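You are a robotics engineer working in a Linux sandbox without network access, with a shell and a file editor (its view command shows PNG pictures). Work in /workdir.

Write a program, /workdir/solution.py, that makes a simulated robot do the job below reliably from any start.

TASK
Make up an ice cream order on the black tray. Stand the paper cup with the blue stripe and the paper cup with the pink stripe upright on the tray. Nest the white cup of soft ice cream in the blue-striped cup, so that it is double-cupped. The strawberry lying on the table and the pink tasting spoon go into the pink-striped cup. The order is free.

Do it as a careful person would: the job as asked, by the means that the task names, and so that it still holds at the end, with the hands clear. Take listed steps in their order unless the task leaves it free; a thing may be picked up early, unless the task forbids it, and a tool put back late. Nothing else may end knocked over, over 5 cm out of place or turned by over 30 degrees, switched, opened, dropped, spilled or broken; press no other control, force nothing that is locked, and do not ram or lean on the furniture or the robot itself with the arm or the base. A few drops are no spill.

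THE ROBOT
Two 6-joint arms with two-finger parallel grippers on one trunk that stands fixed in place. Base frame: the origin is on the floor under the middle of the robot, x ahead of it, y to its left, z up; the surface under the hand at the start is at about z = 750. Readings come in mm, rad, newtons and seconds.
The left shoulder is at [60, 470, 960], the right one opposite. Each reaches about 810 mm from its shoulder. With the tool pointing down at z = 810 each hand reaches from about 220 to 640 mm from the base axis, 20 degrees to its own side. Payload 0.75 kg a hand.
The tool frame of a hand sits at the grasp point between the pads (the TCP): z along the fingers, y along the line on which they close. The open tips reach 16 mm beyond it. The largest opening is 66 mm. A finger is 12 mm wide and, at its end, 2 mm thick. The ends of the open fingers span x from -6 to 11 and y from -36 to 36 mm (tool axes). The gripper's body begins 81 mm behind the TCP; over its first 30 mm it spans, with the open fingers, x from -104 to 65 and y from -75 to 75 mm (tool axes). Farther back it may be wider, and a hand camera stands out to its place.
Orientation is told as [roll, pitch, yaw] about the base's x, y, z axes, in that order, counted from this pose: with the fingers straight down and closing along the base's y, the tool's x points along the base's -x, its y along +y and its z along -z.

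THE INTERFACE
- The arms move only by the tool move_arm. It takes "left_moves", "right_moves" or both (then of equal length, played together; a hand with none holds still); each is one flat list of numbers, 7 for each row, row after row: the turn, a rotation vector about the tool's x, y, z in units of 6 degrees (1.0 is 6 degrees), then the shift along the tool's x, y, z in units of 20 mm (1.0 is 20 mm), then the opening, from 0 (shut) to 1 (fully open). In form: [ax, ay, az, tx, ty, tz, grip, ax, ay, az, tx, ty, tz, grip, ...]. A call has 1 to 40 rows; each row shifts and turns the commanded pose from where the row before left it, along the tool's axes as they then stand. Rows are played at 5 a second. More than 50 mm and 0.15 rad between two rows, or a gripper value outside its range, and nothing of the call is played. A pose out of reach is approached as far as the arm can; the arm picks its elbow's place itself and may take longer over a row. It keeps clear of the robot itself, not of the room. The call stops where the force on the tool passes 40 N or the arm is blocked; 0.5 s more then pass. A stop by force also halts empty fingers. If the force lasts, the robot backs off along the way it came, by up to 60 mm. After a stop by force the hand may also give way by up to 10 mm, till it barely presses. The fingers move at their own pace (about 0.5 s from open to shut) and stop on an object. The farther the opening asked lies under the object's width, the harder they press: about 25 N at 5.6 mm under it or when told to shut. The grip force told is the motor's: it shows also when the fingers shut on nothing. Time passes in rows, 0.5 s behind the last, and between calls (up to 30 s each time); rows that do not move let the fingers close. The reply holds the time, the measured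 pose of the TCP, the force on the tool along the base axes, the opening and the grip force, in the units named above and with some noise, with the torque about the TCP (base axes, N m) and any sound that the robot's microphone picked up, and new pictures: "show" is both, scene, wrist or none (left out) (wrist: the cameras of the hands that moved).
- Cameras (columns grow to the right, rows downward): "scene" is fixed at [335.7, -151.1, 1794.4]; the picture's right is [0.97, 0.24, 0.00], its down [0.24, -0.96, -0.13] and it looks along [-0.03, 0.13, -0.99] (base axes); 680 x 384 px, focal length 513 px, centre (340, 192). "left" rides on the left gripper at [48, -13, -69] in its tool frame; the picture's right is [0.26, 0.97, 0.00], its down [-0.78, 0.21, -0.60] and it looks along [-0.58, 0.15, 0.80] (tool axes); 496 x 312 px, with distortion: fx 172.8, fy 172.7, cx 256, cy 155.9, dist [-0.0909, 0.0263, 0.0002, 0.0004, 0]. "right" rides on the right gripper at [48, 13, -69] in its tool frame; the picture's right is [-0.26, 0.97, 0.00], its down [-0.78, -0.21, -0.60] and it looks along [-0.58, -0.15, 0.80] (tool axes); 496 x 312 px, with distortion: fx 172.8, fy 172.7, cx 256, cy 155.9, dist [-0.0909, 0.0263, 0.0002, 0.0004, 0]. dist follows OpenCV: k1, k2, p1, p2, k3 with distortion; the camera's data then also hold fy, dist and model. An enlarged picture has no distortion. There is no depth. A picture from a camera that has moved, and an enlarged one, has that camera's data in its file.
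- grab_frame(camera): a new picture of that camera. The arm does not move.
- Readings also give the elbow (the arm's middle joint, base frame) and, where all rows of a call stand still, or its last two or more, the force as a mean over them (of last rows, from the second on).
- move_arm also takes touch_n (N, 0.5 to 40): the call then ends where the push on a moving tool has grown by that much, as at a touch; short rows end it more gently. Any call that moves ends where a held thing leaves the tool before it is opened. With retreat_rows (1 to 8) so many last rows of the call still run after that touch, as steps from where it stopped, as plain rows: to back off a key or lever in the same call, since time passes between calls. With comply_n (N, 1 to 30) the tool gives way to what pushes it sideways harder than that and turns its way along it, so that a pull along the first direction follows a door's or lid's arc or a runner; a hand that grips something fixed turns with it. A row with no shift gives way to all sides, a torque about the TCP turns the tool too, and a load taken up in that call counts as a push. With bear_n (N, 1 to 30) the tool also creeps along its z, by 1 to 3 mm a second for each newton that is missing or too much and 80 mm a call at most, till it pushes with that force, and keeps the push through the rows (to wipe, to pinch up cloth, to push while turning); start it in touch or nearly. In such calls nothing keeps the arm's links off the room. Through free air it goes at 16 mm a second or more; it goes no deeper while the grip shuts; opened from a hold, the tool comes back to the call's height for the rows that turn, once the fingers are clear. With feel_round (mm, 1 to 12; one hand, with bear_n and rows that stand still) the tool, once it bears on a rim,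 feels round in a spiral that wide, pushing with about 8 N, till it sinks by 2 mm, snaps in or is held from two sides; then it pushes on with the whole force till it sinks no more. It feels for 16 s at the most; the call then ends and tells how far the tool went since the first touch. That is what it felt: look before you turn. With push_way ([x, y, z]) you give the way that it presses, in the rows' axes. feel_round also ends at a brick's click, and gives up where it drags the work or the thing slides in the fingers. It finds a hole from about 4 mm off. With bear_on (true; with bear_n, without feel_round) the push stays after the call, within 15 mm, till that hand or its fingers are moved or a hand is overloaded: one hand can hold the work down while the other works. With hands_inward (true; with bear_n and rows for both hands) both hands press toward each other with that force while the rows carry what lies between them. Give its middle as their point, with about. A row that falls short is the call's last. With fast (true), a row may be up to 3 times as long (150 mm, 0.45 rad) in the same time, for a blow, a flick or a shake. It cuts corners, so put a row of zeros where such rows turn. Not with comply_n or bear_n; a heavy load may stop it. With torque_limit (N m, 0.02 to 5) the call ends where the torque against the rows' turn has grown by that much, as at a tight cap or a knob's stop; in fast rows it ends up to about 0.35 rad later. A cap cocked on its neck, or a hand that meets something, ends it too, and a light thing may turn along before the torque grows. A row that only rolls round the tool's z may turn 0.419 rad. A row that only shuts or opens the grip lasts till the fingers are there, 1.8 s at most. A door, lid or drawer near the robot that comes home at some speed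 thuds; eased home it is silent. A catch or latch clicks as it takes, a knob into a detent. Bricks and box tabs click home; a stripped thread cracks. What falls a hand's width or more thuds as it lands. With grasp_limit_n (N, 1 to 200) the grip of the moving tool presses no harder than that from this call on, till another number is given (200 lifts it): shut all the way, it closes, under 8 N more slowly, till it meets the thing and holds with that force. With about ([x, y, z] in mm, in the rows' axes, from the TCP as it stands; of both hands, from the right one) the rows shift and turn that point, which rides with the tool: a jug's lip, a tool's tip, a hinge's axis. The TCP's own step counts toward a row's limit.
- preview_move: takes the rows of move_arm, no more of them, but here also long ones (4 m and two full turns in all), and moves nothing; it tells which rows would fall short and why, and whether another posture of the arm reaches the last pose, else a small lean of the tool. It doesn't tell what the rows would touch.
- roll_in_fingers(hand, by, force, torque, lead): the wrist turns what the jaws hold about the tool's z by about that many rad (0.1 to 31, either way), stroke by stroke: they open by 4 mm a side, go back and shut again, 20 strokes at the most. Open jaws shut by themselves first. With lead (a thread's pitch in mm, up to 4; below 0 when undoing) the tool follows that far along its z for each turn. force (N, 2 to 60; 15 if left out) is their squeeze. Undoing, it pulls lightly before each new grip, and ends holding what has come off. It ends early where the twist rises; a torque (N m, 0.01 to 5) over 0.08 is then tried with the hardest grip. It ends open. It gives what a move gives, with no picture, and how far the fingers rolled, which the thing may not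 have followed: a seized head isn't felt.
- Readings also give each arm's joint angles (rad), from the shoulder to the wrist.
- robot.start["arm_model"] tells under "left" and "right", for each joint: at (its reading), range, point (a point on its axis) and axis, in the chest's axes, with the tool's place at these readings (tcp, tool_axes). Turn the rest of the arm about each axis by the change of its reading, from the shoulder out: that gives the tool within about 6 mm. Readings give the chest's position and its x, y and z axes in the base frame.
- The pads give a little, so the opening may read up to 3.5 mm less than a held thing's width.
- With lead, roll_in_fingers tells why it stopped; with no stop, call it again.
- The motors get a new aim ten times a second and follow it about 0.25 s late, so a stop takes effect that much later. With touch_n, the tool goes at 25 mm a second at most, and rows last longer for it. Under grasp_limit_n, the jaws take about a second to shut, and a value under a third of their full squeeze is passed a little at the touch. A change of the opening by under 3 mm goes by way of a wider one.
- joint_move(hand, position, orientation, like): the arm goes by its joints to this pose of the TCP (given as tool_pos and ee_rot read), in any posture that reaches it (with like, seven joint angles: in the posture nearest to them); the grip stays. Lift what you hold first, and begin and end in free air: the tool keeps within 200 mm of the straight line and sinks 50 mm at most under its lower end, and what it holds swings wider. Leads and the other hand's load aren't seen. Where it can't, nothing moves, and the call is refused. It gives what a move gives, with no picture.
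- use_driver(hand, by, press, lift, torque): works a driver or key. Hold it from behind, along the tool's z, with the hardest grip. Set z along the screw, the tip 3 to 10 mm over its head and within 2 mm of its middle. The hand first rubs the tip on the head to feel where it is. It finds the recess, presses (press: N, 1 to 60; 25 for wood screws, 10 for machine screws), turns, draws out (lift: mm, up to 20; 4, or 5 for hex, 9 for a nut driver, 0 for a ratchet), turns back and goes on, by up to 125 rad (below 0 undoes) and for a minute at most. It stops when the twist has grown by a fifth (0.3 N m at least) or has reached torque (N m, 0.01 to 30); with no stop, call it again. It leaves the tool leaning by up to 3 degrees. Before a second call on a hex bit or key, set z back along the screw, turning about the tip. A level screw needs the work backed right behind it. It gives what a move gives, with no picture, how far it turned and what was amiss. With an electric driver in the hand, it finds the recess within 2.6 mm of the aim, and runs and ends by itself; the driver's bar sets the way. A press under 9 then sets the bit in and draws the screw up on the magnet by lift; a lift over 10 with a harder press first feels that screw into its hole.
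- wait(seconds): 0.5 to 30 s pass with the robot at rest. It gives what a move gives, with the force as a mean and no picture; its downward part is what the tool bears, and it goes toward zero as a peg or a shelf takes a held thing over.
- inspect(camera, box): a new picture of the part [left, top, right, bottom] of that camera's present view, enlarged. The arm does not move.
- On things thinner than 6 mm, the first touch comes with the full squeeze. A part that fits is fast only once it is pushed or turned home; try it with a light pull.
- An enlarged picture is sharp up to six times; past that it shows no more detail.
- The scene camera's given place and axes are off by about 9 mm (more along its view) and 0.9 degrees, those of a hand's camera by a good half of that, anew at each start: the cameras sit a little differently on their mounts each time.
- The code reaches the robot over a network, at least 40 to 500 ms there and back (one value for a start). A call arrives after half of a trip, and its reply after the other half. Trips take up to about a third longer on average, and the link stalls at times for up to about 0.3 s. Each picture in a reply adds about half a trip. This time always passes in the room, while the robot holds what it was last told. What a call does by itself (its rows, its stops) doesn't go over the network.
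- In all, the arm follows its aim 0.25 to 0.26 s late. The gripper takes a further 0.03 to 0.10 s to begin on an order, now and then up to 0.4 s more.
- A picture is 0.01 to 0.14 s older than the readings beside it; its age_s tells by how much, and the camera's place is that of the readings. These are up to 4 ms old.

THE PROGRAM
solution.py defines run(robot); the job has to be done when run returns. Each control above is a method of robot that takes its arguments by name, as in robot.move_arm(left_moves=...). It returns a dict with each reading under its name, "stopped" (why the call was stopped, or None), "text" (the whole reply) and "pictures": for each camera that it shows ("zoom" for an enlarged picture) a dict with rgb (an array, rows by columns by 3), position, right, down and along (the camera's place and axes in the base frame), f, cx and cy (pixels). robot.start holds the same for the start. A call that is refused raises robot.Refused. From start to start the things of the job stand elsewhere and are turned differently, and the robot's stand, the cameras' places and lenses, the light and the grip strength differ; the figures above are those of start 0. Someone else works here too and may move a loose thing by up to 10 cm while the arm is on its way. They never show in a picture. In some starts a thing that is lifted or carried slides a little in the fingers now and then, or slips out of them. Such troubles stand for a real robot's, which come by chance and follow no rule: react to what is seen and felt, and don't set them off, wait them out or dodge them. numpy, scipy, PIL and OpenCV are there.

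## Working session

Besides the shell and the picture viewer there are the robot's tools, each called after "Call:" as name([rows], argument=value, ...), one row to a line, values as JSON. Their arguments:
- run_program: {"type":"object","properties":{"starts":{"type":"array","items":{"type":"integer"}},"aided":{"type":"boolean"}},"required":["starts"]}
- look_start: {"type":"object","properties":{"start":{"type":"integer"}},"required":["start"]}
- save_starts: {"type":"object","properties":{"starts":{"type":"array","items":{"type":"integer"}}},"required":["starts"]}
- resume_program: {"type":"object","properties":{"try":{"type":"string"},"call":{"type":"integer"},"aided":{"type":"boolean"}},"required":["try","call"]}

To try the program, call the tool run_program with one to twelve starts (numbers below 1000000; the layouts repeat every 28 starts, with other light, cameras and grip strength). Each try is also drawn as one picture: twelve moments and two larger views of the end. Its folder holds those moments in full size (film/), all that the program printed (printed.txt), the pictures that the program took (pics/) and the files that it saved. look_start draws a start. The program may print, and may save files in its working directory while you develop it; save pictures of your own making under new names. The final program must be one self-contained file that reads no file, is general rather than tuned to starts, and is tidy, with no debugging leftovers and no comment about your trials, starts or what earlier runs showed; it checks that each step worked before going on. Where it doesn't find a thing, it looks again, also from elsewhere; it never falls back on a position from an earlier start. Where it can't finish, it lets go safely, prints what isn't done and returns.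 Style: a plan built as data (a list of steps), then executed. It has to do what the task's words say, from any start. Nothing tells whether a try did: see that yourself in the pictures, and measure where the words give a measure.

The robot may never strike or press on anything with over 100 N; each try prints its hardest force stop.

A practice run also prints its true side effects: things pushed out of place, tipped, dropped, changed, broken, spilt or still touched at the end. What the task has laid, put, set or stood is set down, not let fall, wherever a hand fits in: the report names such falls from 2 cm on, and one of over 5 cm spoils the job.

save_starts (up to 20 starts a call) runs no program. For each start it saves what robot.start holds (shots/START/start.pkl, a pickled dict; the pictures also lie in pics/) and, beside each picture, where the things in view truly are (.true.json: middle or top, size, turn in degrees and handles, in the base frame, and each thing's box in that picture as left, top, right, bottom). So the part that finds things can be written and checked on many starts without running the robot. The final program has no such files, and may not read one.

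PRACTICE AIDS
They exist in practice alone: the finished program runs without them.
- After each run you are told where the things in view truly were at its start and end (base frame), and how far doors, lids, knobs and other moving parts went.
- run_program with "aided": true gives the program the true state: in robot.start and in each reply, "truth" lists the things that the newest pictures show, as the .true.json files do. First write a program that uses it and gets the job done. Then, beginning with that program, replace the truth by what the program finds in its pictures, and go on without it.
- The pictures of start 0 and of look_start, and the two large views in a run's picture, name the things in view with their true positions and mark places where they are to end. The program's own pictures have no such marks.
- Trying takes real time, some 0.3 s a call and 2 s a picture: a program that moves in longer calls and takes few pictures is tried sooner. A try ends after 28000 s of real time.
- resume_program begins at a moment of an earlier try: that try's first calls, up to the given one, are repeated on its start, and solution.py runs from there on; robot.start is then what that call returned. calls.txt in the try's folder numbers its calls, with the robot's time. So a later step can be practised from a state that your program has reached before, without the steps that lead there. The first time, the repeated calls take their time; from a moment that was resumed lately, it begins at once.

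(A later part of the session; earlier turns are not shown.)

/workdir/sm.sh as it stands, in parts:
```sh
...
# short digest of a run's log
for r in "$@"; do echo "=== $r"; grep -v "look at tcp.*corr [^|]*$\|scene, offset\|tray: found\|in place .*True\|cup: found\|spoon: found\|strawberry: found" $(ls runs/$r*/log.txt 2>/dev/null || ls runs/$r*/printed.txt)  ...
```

```bash
cd /workdir && for r in 144 146 147 148 150 151 154; do echo == $r; grep -n "Trying\|While\|holds.*False\|moved [1-9][0-9]\.\|!! .*force\|!! .*block\|sound\|refit \[ *-\?0\. *-\?0\. *-\?\([4-9]\|[1-9][0-9]\)" runs/020_start$r/printed.txt | grep -v "in blue cup\|cup: found .*moved 2[56]" | cut -c1-160 | sed 's/; the commanded pose is now.*//'; done
```

```text
== 144
43:      spoon: found ([2.67], 575) [397.2 122.2 750. ] in pink cup  moved 57.3 true [391.0, 124.0, 797.0] tilt 55 z [751.0, 843.0]
67:      strawberry: found ([], 423) [398.8 122.4 750. ] in pink cup  moved 62.1 true [406.0, 126.0, 793.0] tilt 33 z [766.0, 819.0]
96:  [34 c117] holds blue cup: False refit [0. 0. 0.] turn 0 op 57.7 sq 7.8 tcp [ 230.1 -162.   836. ] model-true [-0.7 -4.4 32. ] tilt 2 vs 0
97:Trying again: the blue cup isn't in the right hand.
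98:  [35 c118] holds blue cup: False refit [0. 0. 0.] turn 0 op 57.7 sq 7.8 tcp [ 230.1 -162.   836. ] model-true [-0.7 -3.4 32. ] tilt 2 vs 0
127:  [44 c149] holds blue cup: True refit [ 0.  0. 12.] turn 0 op 58.6 sq 2.7 tcp [ 226.1 -160.4  833.2] model-true [-3.9 -4.7 -0.8] tilt 1 vs 1
== 146
41:      spoon: found ([4.9], 342) [415.5 363.6 750. ] in pink cup  moved 62.6 true [410.0, 390.0, 803.0] tilt 69 z [752.0, 855.0]
61:      strawberry: found ([], 464) [416.1 363.5 750. ] in pink cup  moved 61.1 true [410.0, 362.0, 775.0] tilt 68 z [748.0, 802.0]
== 147
45:      spoon: found ([4.74], 343) [496.9 199.6 750. ] in pink cup  moved 62.6 true [510.0, 216.0, 804.0] tilt 71 z [752.0, 856.0]
67:      strawberry: found ([], 223) [496.9 201.5 750. ] in pink cup  moved 61.9 true [489.0, 193.0, 766.0] tilt 106 z [737.0, 794.0]
80:  [26 c97] holds pink cup: True refit [ 0.   0.  17.5] turn 0 op 58.8 sq 2.4 tcp [494.8 207.4 834. ] model-true [ 0.7  0.2 -0.6] tilt 0 vs 0
105:  [32 c132] holds pink cup: False refit [0. 0. 0.] turn 0 op 57.9 sq 0.0 tcp [358.6  39.9 835.3] model-true [-0.5 -0.1 32.4] tilt 0 vs 0
106:Trying again: the pink cup isn't in the right hand.
107:  [33 c133] holds pink cup: False refit [0. 0. 0.] turn 0 op 57.9 sq 0.0 tcp [358.6  39.9 835.3] model-true [-0.5 -0.1 32.4] tilt 0 vs 0
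162:  [50 c201] holds blue cup: False refit [0. 0. 0.] turn 0 op 59.1 sq 3.8 tcp [ 279.3 -139.   836.8] model-true [ 1.3  7.7 26.3] tilt 1 vs 0
163:Trying again: the blue cup isn't in the right hand.
164:  [51 c202] holds blue cup: False refit [0. 0. 0.] turn 0 op 59.1 sq 3.8 tcp [ 279.3 -139.   836.8] model-true [ 1.3  7.7 26.3] tilt 1 vs 0
== 148
18:      spoon: found [0.24] [309.1  65.2 753. ] in table  moved 10.0 err [  4.1 -17.8] yaw err 0
29:  [8 c30] holds spoon: False refit [0. 0. 0.] turn 0 op 0.0 sq 14.5 tcp [283.6  85.7 802. ] model-true [  6.6 -26.1  37. ] tilt 0 vs 0
30:Trying again: the spoon isn't in the left hand.
31:  [9 c31] holds spoon: False refit [0. 0. 0.] turn 0 op 0.0 sq 14.5 tcp [283.6  85.7 802. ] model-true [  6.6 -26.1  37. ] tilt 0 vs 0
72:      spoon: found ([], 521) [435.5 242.8 750. ] in pink cup  moved 62.6 true [418.0, 235.0, 804.0] tilt 71 z [752.0, 856.0]
93:      strawberry: found ([], 351) [434.4 243.2 750. ] in pink cup  moved 61.5 true [436.0, 251.0, 769.0] tilt 0 z [754.0, 783.0]
103:  [34 c114] holds pink cup: True refit [ 0.  0. 18.] turn 0 op 57.5 sq 4.7 tcp [430.7 232.8 820.2] model-true [  2.7 -10.9  -0.9] tilt 0 vs 0
== 150
41:      spoon: found ([4.71], 625) [404.5 210.4 750. ] in pink cup  moved 57.3 true [400.0, 201.0, 797.0] tilt 55 z [751.0, 843.0]
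63:Trying again: the left hand doesn't open.
68:While letting go: the left hand doesn't open.
73:While letting go: the left hand doesn't open.
78:While letting go: the left hand doesn't open.
174:Trying again: the spoon is no longer where it was.
== 151
25:      spoon: found [0.21] [324.7  53.1 753. ] in table  moved 68.0 err [  1.7 -12.9] yaw err 0
51:      spoon: found ([3.14], 405) [539.5 222.1 750. ] in pink cup  moved 62.6 true [533.0, 216.0, 804.0] tilt 70 z [752.0, 855.0]
71:      strawberry: found ([], 111) [538.6 221.9 750. ] in pink cup  moved 60.3 true [537.0, 247.0, 772.0] tilt 105 z [749.0, 794.0]
== 154
44:      spoon: found ([], 560) [443.  217.9 750. ] in pink cup  moved 57.3 true [451.0, 221.0, 797.0] tilt 55 z [751.0, 843.0]
70:      strawberry: found ([], 530) [444.  219.9 750. ] in pink cup  moved 62.0 true [458.0, 222.0, 773.0] tilt 86 z [750.0, 796.0]
74:      pink cup: found [0.63] [456.9 228.  750. ] in table  moved 15.3 err [4.9 4. ]
```

```bash
cd /workdir && ls && wc -l src/* && cat mk.sh && cat src/a_cam.py src/b_level.py src/c_mount.py
```

```text
data.py
dev.py
ex1.py
ex2.py
ex3.py
ex4.py
ex5.py
ex6.py
ex7.py
ex8.py
exg.py
exlib.py
exp1.py
fing.py
fing2.py
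fric.py
lg.py
lg2.py
lib0.py
load.py
logged.py
mk.sh
mock.py
mock2.py
mont.py
pics
plot.py
pr.sh
reg.py
runs
shots
show.py
show2.py
sm.sh
solution.py
src
src_v1
start0
state.py
t.png
t.py
t2.py
tray_t.py
w
   79 src/a_cam.py
   77 src/b_level.py
   46 src/c_mount.py
   82 src/d_kin.py
  241 src/e_arm.py
  224 src/f_see.py
  370 src/g_things.py
  259 src/h_plan.py
  235 src/i_work.py
 1613 total
#!/bin/bash
# mk.sh [dev]: builds solution.py from src
cd /workdir
python3 - "$@" <<'P'
import glob,sys
s='\n\n\n'.join(open(f).read().strip('\n') for f in sorted(glob.glob('src/[a-y]_*.py')))+'\n'
for x in sys.argv[1:]: s+=open(x+'.py').read()
open('solution.py','w').write(s); compile(s,'solution.py','exec'); print(len(s.split('\n')),'lines')
P
import copy
import re
from collections import Counter, namedtuple

import cv2
import numpy as np
from scipy import ndimage
from scipy.optimize import least_squares
from scipy.spatial.transform import Rotation

TABLE = 750.0


def turn(rotvec):
    return Rotation.from_rotvec(np.reshape(rotvec, (-1, 3))).as_matrix().reshape(np.shape(rotvec) + (3,))


class View:
    """A picture with its camera. The columns of `axes` are right, down and along."""

    def __init__(self, picture):
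        self.rgb = np.ascontiguousarray(picture["rgb"], np.uint8)
        self.place = np.array(picture["position"], float)
        u, _, vt = np.linalg.svd(np.column_stack([picture[k] for k in ("right", "down", "along")]))
        self.axes = u @ vt
        self.matrix = np.array([[picture["f"], 0, picture["cx"] - 0.5],
                                [0, picture.get("fy", picture["f"]), picture["cy"] - 0.5], [0, 0, 1.0]])
        self.dist = np.array(picture.get("dist", np.zeros(5)), float)
        self.usable, self.tints = np.ones(self.rgb.shape[:2], np.uint8), None

    def pixels_of_local(self, local):
        depth = np.maximum(local[..., 2], 1e-3)
        x, y = np.clip(local[..., 0] / depth, -3, 3), np.clip(local[..., 1] / depth, -3, 3)
        k1, k2, p1, p2, k3 = self.dist
        r = x * x + y * y
        s = 1 + r * (k1 + r * (k2 + r * k3))
        x, y = x * s + 2 * p1 * x * y + p2 * (r + 2 * x * x), y * s + p1 * (r + 2 * y * y) + 2 * p2 * x * y
        return np.stack([x * self.matrix[0, 0] + self.matrix[0, 2], y * self.matrix[1, 1] + self.matrix[1, 2]], -1)

    def pixels(self, points):
        return self.pixels_of_local((np.asarray(points, float) - self.place) @ self.axes)

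    def local_rays(self, pixels):
        flat = cv2.undistortPointsIter(np.asarray(pixels, float).reshape(-1, 1, 2), self.matrix, self.dist, None, None,
                                       (cv2.TERM_CRITERIA_COUNT, 30, 0)).reshape(-1, 2)
        return np.column_stack([flat, np.ones(len(flat))])

    def on_plane(self, pixels, z):
        rays = self.local_rays(pixels) @ self.axes.T
        return self.place + rays * ((z - self.place[2]) / np.minimum(rays[:, 2], -1e-3))[:, None]

    def sample(self, image, points):
        """The image's values at a 2-D array of points, and which of them it really shows."""
        uv = self.pixels(points).astype(np.float32)
        seen = cv2.remap(self.usable, uv[..., 0], uv[..., 1], cv2.INTER_NEAREST) > 0
        return cv2.remap(image, uv[..., 0], uv[..., 1], cv2.INTER_LINEAR, borderMode=cv2.BORDER_REPLICATE), seen

    def silhouette(self, local):
        """A mask of the pixels that a convex body covers, given its corners in the camera's own axes."""
        mask = np.zeros_like(self.usable)
        local = local[local[:, 2] > 5]
        if len(local):
            cv2.fillConvexPoly(mask, cv2.convexHull(np.round(self.pixels_of_local(local)).astype(np.int32)), 1)
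        return mask > 0

    def covered_by(self, points):
        return self.silhouette((points - self.place) @ self.axes)

    def grain(self, points):
        """Millimetres of a level surface that one pixel spans at these points, the longer way."""
        offset = points - self.place
        distance = np.linalg.norm(offset, axis=-1)
        along = np.maximum(offset @ self.axes[:, 2], 1e-3)
        return along / self.matrix[0, 0] * distance / np.maximum(-offset[..., 2], 1e-3)


def level_grid(low, high, z, step=1.0):
    x, y = np.meshgrid(np.arange(low[0], high[0], step), np.arange(low[1], high[1], step))
    return np.stack([x, y, np.full_like(x, z)], -1)
STRIPE_PITCH = 40.4


def stripe_slip(x):
    """A distance across the cloth's stripes, less the whole stripes in it."""
    return (x + STRIPE_PITCH / 2) % STRIPE_PITCH - STRIPE_PITCH / 2


def brightness(view):
    return np.log(view.rgb.astype(np.float32).mean(2) + 15)


def stripe_marks(view, middle, reach):
    """Pixels on the middle lines of the cloth's dark stripes, which run roughly along y."""
    grid = level_grid(middle - reach, middle + reach, TABLE)
    image, seen = view.sample(brightness(view), grid)
    seen = cv2.erode((seen & (view.grain(grid) < 5)).astype(np.uint8), np.ones((9, 27), np.uint8)) > 0
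    image = cv2.blur(cv2.morphologyEx(image, cv2.MORPH_OPEN, np.ones((9, 1), np.uint8)), (1, 7))
    wide_only = cv2.morphologyEx(image, cv2.MORPH_CLOSE, np.ones((1, 5), np.uint8))
    flank = cv2.blur(image, (5, 1))
    left, right = np.roll(flank, 10, 1), np.roll(flank, -10, 1)
    depth = np.minimum(left, right) - wide_only
    ridge = cv2.GaussianBlur(image, (0, 0), 6, sigmaY=0.1) - cv2.GaussianBlur(image, (0, 0), 3, sigmaY=0.1)
    before, after = np.roll(ridge, 1, 1), np.roll(ridge, -1, 1)
    found = seen & (ridge > before) & (ridge >= after) & (depth > 0.12) & (np.abs(left - right) < depth)
    found &= ridge > 0.7 * cv2.dilate(ridge * seen, np.ones((1, 51), np.uint8))
    rows, cols = np.nonzero(found)
    spacing = np.clip(3 * view.grain(grid[rows, cols]), 3, 12).astype(int)
    rows, cols = rows[rows % spacing == 0], cols[rows % spacing == 0]
    a, b, c = before[rows, cols], ridge[rows, cols], after[rows, cols]
    points = grid[rows, cols]
    points[:, 0] += 0.5 * (a - c) / (a - 2 * b + c)
    return view.pixels(points)


def level_by_stripes(view, middle, reach, turn_doubt, height_doubt):
    """Corrects the view's axes and height so that the cloth's stripes come out parallel and evenly spaced.
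    Returns the stripes' x offset, or None (and changes nothing) where too few stripes are seen."""
    marks = stripe_marks(view, middle, reach)
    if len(marks) < 60:
        return None
    rays, next_u, next_v = (view.local_rays(marks + d) @ view.axes.T for d in ((0, 0), (1, 0), (0, 1)))
    height = view.place[2] - TABLE

    def across(rays, rotations, rises):
        turned = rays @ np.swapaxes(rotations, -1, -2)
        return view.place[0] + turned[..., 0] * (height + rises) / np.maximum(-turned[..., 2], 0.02)

    here = across(rays, np.eye(3), 0)
    per_pixel = np.hypot(across(next_u, np.eye(3), 0) - here, across(next_v, np.eye(3), 0) - here)
    near = np.argsort(per_pixel)[:int(0.6 * len(marks))]
    near = near[::max(1, len(near) // 250)]
    steps = np.linspace(-2, 2, 9)
    guesses = np.stack(np.meshgrid(steps, steps, steps, steps[::2]), -1).reshape(-1, 4)
    doubt = np.array([turn_doubt] * 3 + [height_doubt])
    scaled = guesses * doubt
    waves = np.exp(2j * np.pi / STRIPE_PITCH * across(rays[near], turn(scaled[:, :3]), scaled[:, 3:])).mean(1)

    def misfit(x, chosen):
        off = stripe_slip(across(rays[chosen], turn(x[:3] * turn_doubt), x[3] * height_doubt) - x[4])
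        return np.concatenate([off / (0.5 * per_pixel[chosen] + 0.2), 2 * x[:4]])

    best = None
    for k in [len(guesses) // 2, *np.argsort(0.004 * (guesses ** 2).sum(1) - np.abs(waves))[:3]]:
        x = np.append(guesses[k], np.angle(waves[k]) * STRIPE_PITCH / (2 * np.pi))
        for chosen, width in ((near, 2), (slice(None), 2), (slice(None), 1)):
            fit = least_squares(misfit, x, args=(chosen,), loss="cauchy", f_scale=width, max_nfev=25,
                                bounds=([-3.5] * 4 + [-np.inf], [3.5] * 4 + [np.inf]))
            x = fit.x
        if best is None or fit.cost < best.cost:
            best = fit
    good = np.abs(best.fun[:-4]) < 2
    if good.sum() < 50 or good.mean() < 0.7 or np.abs(best.x[:4]).max() > 3.4:
        return None
    view.axes = turn(best.x[:3] * turn_doubt) @ view.axes
    view.place = view.place + [0, 0, best.x[3] * height_doubt]
    return stripe_slip(best.x[4])
# One finger's outline as the hand camera sees it (tool axes; y counts outward from the jaw's opening).
FINGER_OUTLINE = np.array([[-18.5, 4.5, -31.5], [-2.2, 0.2, 16.4], [7.5, 0.6, 16.4], [12.8, 12.1, -9.5]])


def read_at(image, pixels):
    return ndimage.map_coordinates(image, [pixels[..., 1], pixels[..., 0]], order=1, mode="nearest")


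def fit_mount(view, image, place, axes, opening):
    """The hand camera's true place and axes in the tool frame, from the outline of the open fingers in
    `image`. `place` and `axes` are the nominal ones."""
    points, tangents, signs = [], [], []
    for sign in (-1, 1):
        corners = (FINGER_OUTLINE + [0, opening / 2, 0]) * [1, sign, 1]
        for a, b, count, skip in zip(corners, corners[1:], (16, 4, 12), (0.06, 0.25, 0.06)):
            points += list(a + np.linspace(skip, 1 - skip, count)[:, None] * (b - a))
            tangents += [(b - a) / np.linalg.norm(b - a)] * count
            signs += [[sign]] * count
    points, tangents, signs = np.array(points), np.array(tangents), np.array(signs)

    def outline(place, axes):
        at = view.pixels_of_local((points - place) @ axes)
        way = view.pixels_of_local((points + 0.1 * tangents - place) @ axes) - at
        return at, way[..., ::-1] * [1, -1] * signs / np.linalg.norm(way, axis=-1, keepdims=True)

    image = cv2.GaussianBlur(np.minimum(image, 110).astype(np.float32), (0, 0), 0.7)
    soft = np.log(cv2.GaussianBlur(image, (0, 0), 1.5) + 1)
    sideways = np.arange(-10, 10.1)
    shifts = np.stack(np.meshgrid(sideways, sideways, np.arange(-24, 28, 2)), -1).reshape(-1, 3) @ axes.T
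    at, outward = outline(place + shifts[:, None], axes)
    contrast = np.clip(read_at(soft, at + 3 * outward) - read_at(soft, at - 3 * outward), -0.5, 0.5)
    x = np.append(shifts[contrast.mean(1).argmax()], np.zeros(3))
    for width in (7, 5, 3):
        at, outward = outline(place + x[:3], turn(x[3:] / 150) @ axes)
        steps = np.arange(-width, width + 0.01, 0.25)
        slope = ndimage.gaussian_filter1d(read_at(image, at[:, None] + steps[:, None] * outward[:, None]), 2, order=1)
        peak = slope.argmax(1)
        clear = (peak > 0) & (peak < len(steps) - 1) & (slope.max(1) > 0.7)
        edge = at + steps[peak][:, None] * outward

        def misfit(x):
            off = ((outline(place + x[:3], turn(x[3:] / 150) @ axes)[0] - edge) * outward).sum(1)
            return np.append(off[clear] / 0.6, x[3:])

        x = least_squares(misfit, x, loss="soft_l1").x
    return place + x[:3], turn(x[3:] / 150) @ axes
```

```bash
cd /workdir && cat src/d_kin.py src/e_arm.py
```

```text
SIGN = {"left": -1.0, "right": 1.0}
SHOULDER = {"left": np.array([60.0, 470, 960]), "right": np.array([60.0, -470, 960])}
UPPER_ARM, UPPER_ARM_BEND, FOREARM, HAND = 305.9, 0.1974, 300.0, 200.0
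TIP = 16.4
TIPS = np.array([2.6, 0, TIP])
UP = np.array([0, 0, 1.0])
POINTING_DOWN = np.diag([-1.0, 1, -1])


def about_z(angle):
    return turn(np.multiply.outer(angle, [0, 0, 1.0]))


def about_y(angle):
    return turn(np.multiply.outer(angle, [0, 1.0, 0]))


def tool_axes(heading, tilt, spin=0.0):
    """Tool axes with the fingers leaning `tilt` from straight down toward `heading`, spun about themselves."""
    return about_z(heading) @ about_y(-np.asarray(tilt)) @ about_z(spin) @ POINTING_DOWN


def forward(side, q):
    """TCP and tool axes for joint angles (..., 6)."""
    q, s = np.asarray(q, float), SIGN[side]
    base = about_z(s * q[..., 0])
    forearm = base @ about_y(q[..., 1] + q[..., 2])
    axes = forearm @ about_z(s * q[..., 3]) @ about_y(q[..., 4]) @ about_z(s * q[..., 5])
    upper = base @ about_y(q[..., 1] + UPPER_ARM_BEND)
    return SHOULDER[side] + UPPER_ARM * upper[..., 2] + FOREARM * forearm[..., 2] + HAND * axes[..., 2], axes


def inverse(side, tcp, axes):
    """Joint angles for tool poses (elbow up, wrist bent forward); NaN where out of reach."""
    s = SIGN[side]
    wrist = tcp - HAND * axes[..., 2] - SHOULDER[side]
    span = np.linalg.norm(wrist, axis=-1)
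    near = np.clip(span, 20, UPPER_ARM + FOREARM - 0.01)
    heading = np.arctan2(wrist[..., 1], wrist[..., 0])
    line = np.arccos(wrist[..., 2] / span)
    upper = line - np.arccos((UPPER_ARM ** 2 + near ** 2 - FOREARM ** 2) / (2 * UPPER_ARM * near))
    fore = line + np.arccos((FOREARM ** 2 + near ** 2 - UPPER_ARM ** 2) / (2 * FOREARM * near))
    m = np.swapaxes(about_z(heading) @ about_y(fore), -1, -2) @ axes
    q = np.stack([s * heading, upper - UPPER_ARM_BEND, fore - upper + UPPER_ARM_BEND,
                  s * np.arctan2(m[..., 1, 2], m[..., 0, 2]), np.arccos(np.clip(m[..., 2, 2], -1, 1)),
                  s * np.arctan2(m[..., 2, 1], -m[..., 2, 0])], -1)
    return np.where((span == near)[..., None], q, np.nan)


def stretch(q):
    """The distance from shoulder to wrist."""
    return np.sqrt(UPPER_ARM ** 2 + FOREARM ** 2 + 2 * UPPER_ARM * FOREARM * np.cos(q[..., 2] - UPPER_ARM_BEND))


def angle_between(a, b):
    return np.arccos(np.clip(((a * b).sum((-1, -2)) - 1) / 2, -1, 1))


def turning_onto(a, b):
    """The rotation vector that takes direction a to direction b."""
    axis = np.cross(a, b)
    sine = np.maximum(np.linalg.norm(axis, axis=-1, keepdims=True), 1e-9)
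    return axis / sine * np.arctan2(sine, (a * b).sum(-1, keepdims=True))


def finger_points(opening, backs=np.arange(0, 80, 11)):
    """Points round both fingers' cross-sections at these distances behind the tips, in the tool frame."""
    return np.array([[TIPS + [edge * min(4.8 + 0.385 * back, 30), sign * (opening / 2 + face), -back]
                      for back in backs for edge in (-1, 0, 1) for face in (0.085 * back, min(2 + 0.39 * back, 24))]
                     for sign in (-1, 1)])


def box_points(low, high):
    sides = [np.linspace(a, b, int((b - a) / 30) + 2) for a, b in zip(low, high)]
    points = np.stack(np.meshgrid(*sides), -1).reshape(-1, 3)
    return points[((points == low) | (points == high)).any(1)]


# The gripper's rail, camera, motor housing and wrist, in the tool frame.
HAND_PARTS = [box_points((-30, -76, -108), (42, 76, -78)), box_points((42, -25, -95), (70, 25, -70)),
              box_points((-110, -35, -150), (-60, 35, -100)), box_points((-42, -36, -240), (42, 36, -105))]
HAND_BODY = np.vstack(HAND_PARTS)
FULLY_OPEN, LEAST_CHANGE = 66.0, 3.0


class Trouble(Exception):
    """A step did not go as planned."""


class ForceStop(Trouble):
    """The robot ended a move for the force that it read."""


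class Arm:
    """One arm. Poses given to it and told by it are true ones: the joints' hidden offsets are learnt from
    the hand camera, and their friction from how far each joint trails its command."""

    def __init__(self, robot, side):
        self.robot, self.side = robot, side
        self.read(robot.start)
        self.command, self.width = None, FULLY_OPEN
        self.offsets, self.shift, self.sightings = np.zeros(6), np.zeros(3), []
        self.extra_lead, self.push = np.zeros((2, 6)), np.zeros(6)
        self.held = self.grip = None
        self.camera = View(robot.start["pictures"][side])
        tcp, axes = self.read_pose
        self.nominal_mount = self.mount = (self.camera.place - tcp) @ axes, axes.T @ self.camera.axes
        self.open_fingers = self.camera.rgb.mean(2)

    def read(self, reply):
        axes = Rotation.from_euler("xyz", reply[self.side + "_ee_rot"]).as_matrix() @ POINTING_DOWN
        self.read_pose = np.array(reply[self.side + "_tool_pos"], float), axes
        self.read_q = inverse(self.side, *self.read_pose)
        self.opening, self.squeeze = float(reply[self.side + "_opening"]), float(reply[self.side + "_gripper_force"])
        self.reply = reply

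    @property
    def q(self):
        return self.read_q + self.offsets

    @property
    def pose(self):
        tcp, axes = forward(self.side, self.q)
        return tcp + self.shift, axes

    def joints(self, tcp, axes):
        return inverse(self.side, tcp - self.shift, axes)

    def load(self):
        """The points of what the hand holds, in the tool frame."""
        return (self.held.body - self.grip.tcp) @ self.grip.axes if self.held else np.zeros((0, 3))

    def bodies(self):
        """Convex bodies that enclose the hand, what it holds and the arm's links."""
        tcp, axes = self.pose
        joints = [tcp - HAND * axes[:, 2], self.reply[self.side + "_elbow"], SHOULDER[self.side]]
        ball = box_points((-42, -42, -42), (42, 42, 42))
        hand = [*HAND_PARTS, np.vstack([*finger_points(self.opening), self.load()])]
        return [tcp + part @ axes.T for part in hand] + [np.vstack([a + ball, b + ball]) for a, b in zip(joints, joints[1:])]

    def lead(self, q):
        """How far each joint's command has to lead it, to lower (first row) or raise (second row) its angle."""
        forearm = np.sin(q[1] + q[2])
        weight = 25 * np.sin(q[1] + UPPER_ARM_BEND) + 20 * forearm
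        return self.extra_lead + np.array([[-2.5, -12 - weight, -8 - 12 * forearm, -3, -5, -3],
                                           [2.5, 4 - 0.2 * weight, 12 - 9 * forearm, 3, 5, 3]]) / 1000

    def jump(self, tcp, axes):
        """Goes to a pose by the joints, which also makes the commanded pose known."""
        q = self.joints(tcp, axes)
        push = self.lead(q).mean(0)
        command = forward(self.side, q - self.offsets + push)
        angles = Rotation.from_matrix(command[1] @ POINTING_DOWN).as_euler("xyz")
        for _ in range(3):
            try:
                self.read(self.robot.joint_move(hand=self.side, position=command[0].tolist(), orientation=angles.tolist(),
                                                like=np.insert(q, 2, 0).tolist()))
            except self.robot.Refused as refusal:
                raise Trouble(f"the {self.side} arm refused a move: {refusal}")
            self.command, self.push = self.read_pose if self.reply["stopped"] else command, push
            if "left the tool" not in (self.reply["stopped"] or ""):
                break

    def play(self, commands, resumes=5, **options):
        """Sends the arm through commanded poses, in as many rows and calls as that takes. A paper cup that
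        gives way may be reported as lost; the move goes on if it is still there."""
        rows, ends, (start, start_axes) = [], [], self.command
        for tcp, axes in commands:
            spin = Rotation.from_matrix(start_axes.T @ axes).as_rotvec()
            count = int(max(np.linalg.norm(tcp - start) / 48, np.linalg.norm(spin) / 0.145)) + 1
            for k in range(count):
                shift = (tcp - start) @ start_axes @ turn(spin * k / count) / count
                rows.append([*np.degrees(spin / count) / 6, *shift / 20, self.width / FULLY_OPEN])
            start, start_axes, ends = tcp, axes, ends + [len(rows)]
        self.command = start, start_axes
        for k in range(0, len(rows), 40):
            self.read(self.robot.move_arm(**{self.side + "_moves": np.ravel(rows[k:k + 40]).round(6).tolist()}, **options))
            why = self.reply["stopped"] or ("out of reach" in self.reply["text"] and "a pose was out of reach")
            if not why:
                continue
            reply, halted_at = self.reply, self.opening
            self.jump(*self.pose)
            if "left the tool" not in why:
                raise (ForceStop if "force" in why else Trouble)(f"the {self.side} arm stopped short: {why}")
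            if abs(halted_at - self.width) < LEAST_CHANGE:
                self.width = halted_at - 0.2
            if self.held:
                if not (resumes and self.holds()):
                    raise Trouble(f"the {self.held.name} slipped from the {self.side} hand")
                row = k + int(re.search(r"\d+|$", why).group() or 1)
                return self.play(commands[np.searchsorted(ends, row):], resumes - 1, **options)
            return reply
        return self.reply

    def holds(self):
        """Whether the thing is still in the fingers; it also notes how it sits there now."""
        grip = self.held.grip_now(self)
        self.grip = grip or self.grip
        return grip is not None

    def at_rest(self):
        """The command under which no joint creeps."""
        self.push = self.lead(self.q).mean(0)
        return forward(self.side, self.read_q + self.push)

    def follow(self, path, learn=True):
        """Plays a path of true joint angles, one row each, leading every joint by its friction."""
        commands, before, travel = [], self.q, np.zeros(6)
        for q in path:
            step, before, lead = q - before, q, self.lead(q)
            travel = np.where(step * travel < 0, step, travel + step)
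            share = np.clip((np.abs(travel) - 0.001) / 0.004, 0, 1)
            self.push += share * (np.where(travel > 0, lead[1], lead[0]) - self.push)
            commands.append(forward(self.side, q - self.offsets + self.push))
        start = self.read_q
        self.play(commands)
        if learn and stretch(self.q) < 560 and self.q[4] > 0.4:
            for j in np.nonzero((np.abs(travel) > 0.015) & (np.abs(self.read_q - start) > 0.008))[0]:
                self.extra_lead[int(travel[j] > 0), j] += 0.3 * np.clip(path[-1, j] - self.q[j], -0.008, 0.008)

    def line(self, tcp, axes, step, learn=True):
        """Moves straight, by `step` mm a row. Near full stretch the joints' friction alone may read as a
        force that stops the arm; there it goes on after a stop."""
        for tries_left in (2, 1, 0):
            start, start_axes = self.pose
            spin = Rotation.from_matrix(axes @ start_axes.T).as_rotvec()
            count = int(max(np.linalg.norm(tcp - start) / step, np.linalg.norm(spin) / 0.1)) + 1
            share = np.arange(1, count + 1)[:, None] / count
            path = self.joints(start + share * (tcp - start), turn(share * spin) @ start_axes)
            if np.isnan(path).any():
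                raise Trouble(f"the {self.side} arm can't reach {np.round(tcp)}")
            try:
                return self.follow(path, learn)
            except ForceStop:
                if not (tries_left and stretch(self.q) > 520):
                    raise

    def settle(self, tcp, axes, tolerance, tries):
        """Nudges the joints until the TCP is on the spot."""
        goal = self.joints(tcp, axes)
        for _ in range(tries):
            if np.isnan(goal).any() or np.linalg.norm(tcp - self.pose[0]) < tolerance:
                break
            miss, lead = goal - self.q, 0.8 * self.lead(goal) + 0.2 * self.lead(goal).mean(0)
            held = inverse(self.side, *self.command) - self.read_q
            needed = np.where(miss > 0, np.maximum(held, lead[1]), np.minimum(held, lead[0]))
            self.push = np.clip(np.where(np.abs(miss) > 0.0015, needed, held), lead[0] - 0.02, lead[1] + 0.02)
            if np.isnan(self.push).any():
                self.push = lead.mean(0)
            self.play([forward(self.side, goal - self.offsets + self.push)])

    def fingers(self, width, rows=3, **options):
        """Sets the jaws while the arm stands still, and tells whether that went undisturbed."""
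        self.play([self.at_rest()])
        self.width = width
        return not self.play([self.command] * rows, **options)["stopped"]

    def open_to(self, width):
        """The jaws ignore an order too near their present opening, so they may have to shut a little first."""
        width = min(width, FULLY_OPEN)
        for _ in range(4):
            if abs(self.opening - width) < 1 and abs(self.width - width) < 1 and self.squeeze < 1.5:
                return
            if width + LEAST_CHANGE > FULLY_OPEN and abs(self.opening - width) < LEAST_CHANGE + 0.6:
                self.fingers(self.opening - 4, grasp_limit_n=200)
            self.fingers(width, 5)
        raise Trouble(f"the {self.side} hand doesn't open")

    def pinch_up(self, widths, force):
        """Shuts the fingers by stages while their tips bear lightly on the table, and lifts them off it."""
        rest = self.at_rest()
        for self.width in widths:
            self.play([rest] * 5, bear_n=3, grasp_limit_n=force)
        self.play([(rest[0] + rise * UP, rest[1]) for rise in (10, 20, 30, 40)])
        self.jump(*self.pose)

    def open_view(self):
        """The pixels of the hand camera that neither the fingers nor what they hold hide."""
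        hidden = np.zeros_like(self.camera.usable)
        for body in [*finger_points(self.opening), self.load()]:
            hidden |= self.camera.silhouette((body - self.mount[0]) @ self.mount[1])
        return 1 - cv2.dilate(hidden, np.ones((7, 7), np.uint8))

    def view_of(self, picture):
        view, (tcp, axes) = View(picture), self.pose
        view.usable, view.place, view.axes = self.open_view(), tcp + axes @ self.mount[0], axes @ self.mount[1]
        return view

    def snapshot(self):
        return self.view_of(self.robot.grab_frame(camera=self.side)["pictures"][self.side])

    def look(self, stripe_offset):
        """A picture from the hand camera with its true pose; it also improves the joints' offsets."""
        picture = self.play([self.at_rest()], show="wrist")["pictures"][self.side]
        if self.opening > FULLY_OPEN - 1 and len(self.sightings) < 2:
            self.open_fingers = np.maximum(self.open_fingers, picture["rgb"].mean(2))
            self.mount = fit_mount(View(picture), self.open_fingers, *self.nominal_mount, FULLY_OPEN)
        view = self.view_of(picture)
        doubt = (0.02, 3) if len(self.sightings) > 1 else (0.05, 7)
        seen = level_by_stripes(view, view.place[:2], 400, *doubt)
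        if seen is not None and stripe_offset is not None:
            view.place[0] += stripe_slip(stripe_offset - seen)
            self.sightings.append((self.read_q, view.place, view.axes))
            self.calibrate()
            view.place = self.pose[0] + view.axes @ self.mount[1].T @ self.mount[0]
        return view

    def calibrate(self):
        """Fits the joints' offsets to the hand camera's poses; the stripes tell all of a pose but its y."""
        q, places, cameras = (np.array(column) for column in zip(*self.sightings))
        axes = cameras @ self.mount[1].T
        tcps = places - axes @ self.mount[0]
        weights = np.append(np.ones(len(q) - 1), 3)[:, None]

        def misfit(x):
            tcp, model = forward(self.side, q + x[:6])
            off = np.column_stack([(tcp - tcps)[:, ::2] + x[6:], Rotation.from_matrix(
                model @ np.swapaxes(axes, 1, 2)).as_rotvec() / 0.005])
            return np.concatenate([(off * weights).ravel(), x / [0.008, 0.01, 0.01, 0.05, 0.05, 0.05, 5, 2]])

        x = least_squares(misfit, np.append(self.offsets, self.shift[::2]), loss="soft_l1", f_scale=2, x_scale="jac").x
        self.offsets = x[:6]
        self.shift[::2] += (tcps[-1] - self.pose[0])[::2]
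```

```bash
cd /workdir && cat src/f_see.py
```

```text
CUP_HEIGHT, FOOT_RADIUS, WALL_SLOPE, RIM_RADIUS, BEAD = 72.2, 24.2, 0.15, 35.2, 1.2
NESTING, STRIPE_HEIGHT = 26.0, 48.0
WORKSPACE = np.array([[170.0, -650], [850, 650]])
AROUND = np.linspace(0, 2 * np.pi, 24, endpoint=False)


def circle(radius, z, angles):
    return np.stack(np.broadcast_arrays(radius * np.cos(angles), radius * np.sin(angles), z), -1)


class Edges:
    """A view's edges at one blur, for matching outlines against them. An outline scores less where less
    than the share `enough` of it is in sight."""

    def __init__(self, view, blur, enough=0.75):
        self.view, self.blur, self.enough = view, blur, enough
        image = cv2.GaussianBlur(brightness(view), (0, 0), blur)
        slope = np.dstack([cv2.Sobel(image, -1, 1, 0), cv2.Sobel(image, -1, 0, 1)]) * blur / 8
        self.field = slope / np.sqrt((slope ** 2).sum(2, keepdims=True) + 0.02 ** 2)
        red, blue = np.moveaxis(tints(view), -1, 0)
        self.cream = np.float32(np.clip((-blue - 0.06) / 0.06, 0, 1) * (red < 0.19) * (view.rgb.max(2) > 80))

    def match(self, lines):
        """How well the edges follow each of N outlines. Each line is (corners of shape (N, M, 3), kind): an
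        "edge" of either sense, a bright "ridge", or the border of something "dark" on its left."""
        total = length_in_all = length_seen = 0
        for corners, kind in lines:
            uv = self.view.pixels(corners).astype(np.float32)
            way, middle = np.diff(uv, axis=1), (uv[:, 1:] + uv[:, :-1]) / 2
            length = np.linalg.norm(way, axis=-1) + 1e-6
            left = way[..., ::-1] * np.float32([1, -1]) / length[..., None]
            if kind == "ridge":
                distance = np.linalg.norm(corners[:, :1] - self.view.place, axis=-1, keepdims=True)
                half = np.hypot(BEAD * self.view.matrix[0, 0] / distance, self.blur + 0.3).astype(np.float32)
                right_side, left_side = ((self.at(middle + s * half * left) * left).sum(-1) for s in (-1, 1))
                agreement = 0.7 * right_side * np.abs(right_side) - 0.3 * left_side * np.abs(left_side)
            else:
                edge = self.at(middle)
                across = (edge * left).sum(-1)
                agreement = -across * np.abs(across) if kind == "dark" else 2 * across ** 2 - (edge ** 2).sum(-1)
            seen = length * cv2.remap(self.view.usable, middle, None, cv2.INTER_NEAREST)
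            total = total + (agreement * seen).sum(1)
            length_in_all, length_seen = length_in_all + length.sum(1), length_seen + seen.sum(1)
        return total / np.maximum(length_seen, self.enough * length_in_all)

    def at(self, pixels):
        return cv2.remap(self.field, pixels, None, cv2.INTER_LINEAR)


def cup_outline(view, feet, count, kind):
    """The lines that upright cups standing at `feet` (N, 3) show to a view. Their kind is "empty", "full"
    of ice cream, or "double": with a full cup nested in them."""
    feet, top = feet[:, None], CUP_HEIGHT + NESTING * (kind == "double")
    offset = view.place - feet
    facing, away = np.arctan2(offset[..., 1], offset[..., 0]), np.linalg.norm(offset[..., :2], axis=-1)
    side = np.arccos(np.minimum((FOOT_RADIUS + WALL_SLOPE * offset[..., 2]) / away, 1))
    arc = np.clip(np.pi / 2 + (8 if kind == "empty" else 0.8) * (offset[..., 2] - top) / away, np.pi / 2, np.pi)
    heights = np.linspace(0, 0.85 * CUP_HEIGHT, count // 4 + 1) * np.minimum(side, 1)
    lines = [(feet + circle(RIM_RADIUS, top, facing + arc * np.linspace(-1, 1, count + 1)), "ridge"),
             (feet + circle(FOOT_RADIUS, 0.0, facing + side * np.linspace(-1, 1, count // 4 + 1)), "edge"),
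             *((feet + circle(FOOT_RADIUS + WALL_SLOPE * heights, heights, facing + s * side), "edge") for s in (-1, 1))]
    if kind == "double":
        lines.append((feet + circle(RIM_RADIUS, CUP_HEIGHT, facing + side * np.linspace(-1, 1, count // 2 + 1)), "ridge"))
    return lines


def climb(score, start, steps, rounds=3):
    """The best parameters near `start` on ever finer grids, and their score."""
    grid = np.stack(np.meshgrid(*[np.arange(-3, 4) * step if step else [0] for step in steps]), -1).reshape(-1, len(steps))
    for k in range(rounds):
        scores = score(start + grid / 2.5 ** k)
        start = start + grid[scores.argmax()] / 2.5 ** k
    return start, scores.max()


def tints(view):
    """Per pixel, how much redder than green and how much bluer than green it is than the grey cloth."""
    if view.tints is None:
        image = np.log(cv2.GaussianBlur(view.rgb.astype(np.float32), (0, 0), 0.6) + 12)
        tint = image[..., ::2] - image[..., 1:2]
        light = cv2.GaussianBlur(view.rgb.max(2), (0, 0), 1.5)
        cloth = level_grid((200, -650), (850, 650), TABLE, 6.0)
        values, seen = view.sample(np.dstack([tint, light.astype(np.float32)]), cloth)
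        seen &= (values[..., 2] > 70) & (values[..., 2] < 245)
        weights = view.grain(cloth)[seen] ** -2.0
        chosen = np.searchsorted(np.cumsum(weights), np.linspace(0, 0.999, 1000) * weights.sum())
        view.tints = tint - (np.median(values[seen][chosen, :2], axis=0) if seen.any() else 0)
    return view.tints


def colour_mask(view, colour):
    red, blue = np.moveaxis(tints(view), -1, 0)
    light = view.rgb.max(2)
    return (view.usable > 0) & {
        "red": (red > 0.6) & (blue < 0.25 * red) & (blue > -0.3 * red),
        "pink": (red > 0.17) & (blue > 0.2 * red) & (blue < 0.9 * red) & (light > 60),
        "blue": (red < -0.15) & (blue > 0.1),
        "green": (red < -0.05) & (blue < -0.25)}[colour]


def share_of(view, image, points):
    """For each row of points (N, M, 3), the image's mean over those that the view shows."""
    values, seen = view.sample(image, points)
    return (values * seen).sum(1) / np.maximum(seen.sum(1), 0.6 * points.shape[1])


def cup_score(edges, feet, kind, count):
    """How well cups of a kind at these feet agree with a picture, in outline and filling."""
    lines = cup_outline(edges.view, feet, count, kind)
    rim = lines[0][0][:, ::count // 10] - feet[:, None]
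    swirl = feet[:, None] + np.concatenate([rim * [0.72, 0.72, 1] + 6 * UP, rim[:, ::2] * [0.3, 0.3, 1] + 15 * UP], 1)
    outline, creamy = edges.match(lines), share_of(edges.view, edges.cream, swirl)
    return outline - np.maximum(creamy - 0.4, 0) if kind == "empty" else (outline + 0.25) * np.minimum(creamy / 0.8, 1)


def fit_cup(edges, foot, kind, step):
    """The foot near a guess at which a cup scores best, and the score."""
    near = np.linalg.norm(foot - edges.view.place) < 1.8 * edges.view.matrix[0, 0]
    return climb(lambda feet: cup_score(edges, feet, kind, 60) - 0.002 * (feet[:, 2] - foot[2]) ** 2, foot, [step, step, 0.8 * near])


def find_cups(view, middle, reach, z, kind):
    """Upright cups of a kind that stand at height z within `reach` of `middle`: (foot, score) pairs, the
    best first."""
    grain = np.linalg.norm(np.append(middle, z + CUP_HEIGHT) - view.place) / view.matrix[0, 0]
    step = max(3.0, 1.5 * grain)
    grid = level_grid(np.maximum(middle - reach, WORKSPACE[0]), np.minimum(middle + reach, WORKSPACE[1]), z, step)
    coarse, fine = Edges(view, np.clip(0.55 * step / grain, 0.8, 2.5)), Edges(view, 0.9)
    scores = np.array([cup_score(coarse, row, kind, 20) for row in grid])
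    peaks = np.argwhere((scores == ndimage.maximum_filter(scores, 5)) & (scores > 0.15))
    found = [fit_cup(fine, grid[peak], kind, step / 2) for peak in sorted(map(tuple, peaks), key=lambda peak: -scores[peak])[:16]]
    found.sort(key=lambda cup: -cup[1])
    return [cup for k, cup in enumerate(found) if all(np.linalg.norm(cup[0] - other[0]) > 60 for other in found[:k])]


def is_stripe(tint, colour):
    red, blue = tint[..., 0], tint[..., 1]
    return (red > 0.2) & (blue > 0.15 * red) if colour == "pink" else (red < -0.17) & (blue > 0.1)


def stripe_colour(view, foot):
    """The colour of the stripe on a cup, "pink" or "blue"; None if it is neither or out of sight."""
    offset = view.place - foot
    if np.linalg.norm(offset[:2]) < 0.55 * (offset[2] - STRIPE_HEIGHT):
        return None
    facing = np.arctan2(offset[1], offset[0]) + np.linspace(-0.6, 0.6, 13)
    tint, seen = view.sample(tints(view), foot + circle(31.5, STRIPE_HEIGHT + np.array([[-3], [0], [3]]), facing))
    return next((colour for colour in ("pink", "blue") if (is_stripe(tint, colour) & seen).mean() > 0.4), None)


def area_in_cup(view, foot, colour):
    """Square millimetres of a colour that show in a cup's mouth."""
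    mouth = foot + circle(29.0, CUP_HEIGHT, AROUND)
    count = (colour_mask(view, colour) & view.covered_by(mouth)).sum()
    return count * (np.linalg.norm(mouth.mean(0) - view.place) / view.matrix[0, 0]) ** 2


def find_shapes(view, mask, model, height, floor_at, tolerance, stalk=None):
    """Fits the outline of a model that lies on the floor to each patch of the mask: (middle, yaw, misfit)
    triples, the best first. A misfit under 1 is a whole, clear sighting. `stalk` are green points of the model."""
    mask = cv2.morphologyEx(mask.astype(np.uint8), cv2.MORPH_CLOSE, np.ones((3, 3), np.uint8))
    green = cv2.dilate(colour_mask(view, "green").astype(np.float32), np.ones((3, 3), np.uint8))
    found = []
    for contour in cv2.findContours(mask, cv2.RETR_EXTERNAL, cv2.CHAIN_APPROX_SIMPLE)[0]:
        pixels = cv2.convexHull(contour)[:, 0]
        middle = view.on_plane(pixels.mean(0), TABLE + height)[0]
        middle = view.on_plane(pixels.mean(0), floor_at(middle) + height)[0]
        distance = np.linalg.norm(middle - view.place)
        grain = distance / view.matrix[0, 0]
        inside = (WORKSPACE[0] < middle[:2]).all() and (middle[:2] < WORKSPACE[1]).all()
        if not (inside and 150 < cv2.contourArea(contour) * grain ** 2 < 6000 and view.grain(middle) < 4.5):
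            continue
        sight = (middle - view.place) / distance
        ways = circle(1, 0, AROUND)[:, :2] @ np.linalg.svd(sight[None])[2][1:]

        def extent(rays):
            return (distance * (rays @ ways.T) / (rays @ sight)[:, None]).max(0)

        def placed(points, x):
            return points @ about_z(x[2]).T + [x[0], x[1], middle[2]]

        def misfit(x):
            return np.append(extent(placed(model, x) - view.place) + x[3] * grain - seen, x[3])

        def doubt(fit):
            return fit.fun.std() - (0 if stalk is None else share_of(view, green, placed(stalk, fit.x)[None])[0])

        seen = extent(view.local_rays(pixels) @ view.axes.T)
        fit = min((least_squares(misfit, [*middle[:2], yaw, 0], max_nfev=20) for yaw in AROUND[::4]), key=doubt)
        found.append((np.append(fit.x[:2], middle[2]), fit.x[2], fit.fun.std() / np.hypot(tolerance, 0.4 * grain)))
    return sorted(found, key=lambda shape: shape[2])


TRAY_SIZE, TRAY_RIM, TRAY_FLOOR = np.array([125.0, 80.0]), TABLE + 15, TABLE + 4
TRAY_ANGLES = np.linspace(0, 2 * np.pi, 65)
TRAY_OUTLINE = circle(1 / np.linalg.norm([np.cos(TRAY_ANGLES), np.sin(TRAY_ANGLES)], 14, axis=0), 0, TRAY_ANGLES) * [*TRAY_SIZE, 0]


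def guess_tray(view):
    """Where the picture best shows a dark patch of the tray's size: x, y and the yaw of its long side."""
    grid = level_grid((200, -450), (950, 450), TRAY_RIM, 5.0)
    image, seen = view.sample(cv2.GaussianBlur(brightness(view), (0, 0), 0.8), grid)
    dark = np.clip((np.percentile(image[seen] if seen.any() else image, 65) - image - 0.3) / 0.2, -1, 1) * seen
    around = level_grid((-175, -175), (176, 176), 0, 5.0)
    yaws, responses = np.radians(np.arange(0, 180, 6)), []
    for yaw in yaws:
        beyond = (np.abs(around @ about_z(yaw))[..., :2] - TRAY_SIZE).max(-1)
        inner, outer = (beyond < 0) & (beyond > -25), (beyond > 0) & (beyond < 25)
        responses.append(cv2.filter2D(dark, -1, (inner / inner.sum() - outer / outer.sum()).astype(np.float32)))
    k, *peak = np.unravel_index(np.argmax(responses), np.shape(responses))
    return np.append(grid[tuple(peak)][:2], yaws[k])


def fit_tray(view, pose):
    """The tray's x, y and yaw near a guess, and how well its rim matches there. A stripe of the cloth looks
    much like a rim, so the fit begins at several places."""
    def rim_match(blur):
        edges = Edges(view, blur, 0.5)
        return lambda x: edges.match([(TRAY_OUTLINE @ np.swapaxes(about_z(x[:, 2]), 1, 2)
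                                       + np.insert(x[:, None, :2], 2, TRAY_RIM, -1), "dark")])

    coarse, fine = rim_match(2.0), rim_match(1.0)
    starts = [climb(coarse, pose + [x, y, 0], [3, 3, 0.025], 2)[0] for x in (0, -20, 20) for y in (0, -20, 20)]
    return max((climb(fine, start, [1, 1, 0.008], 2) for start in starts), key=lambda fit: fit[1])
```

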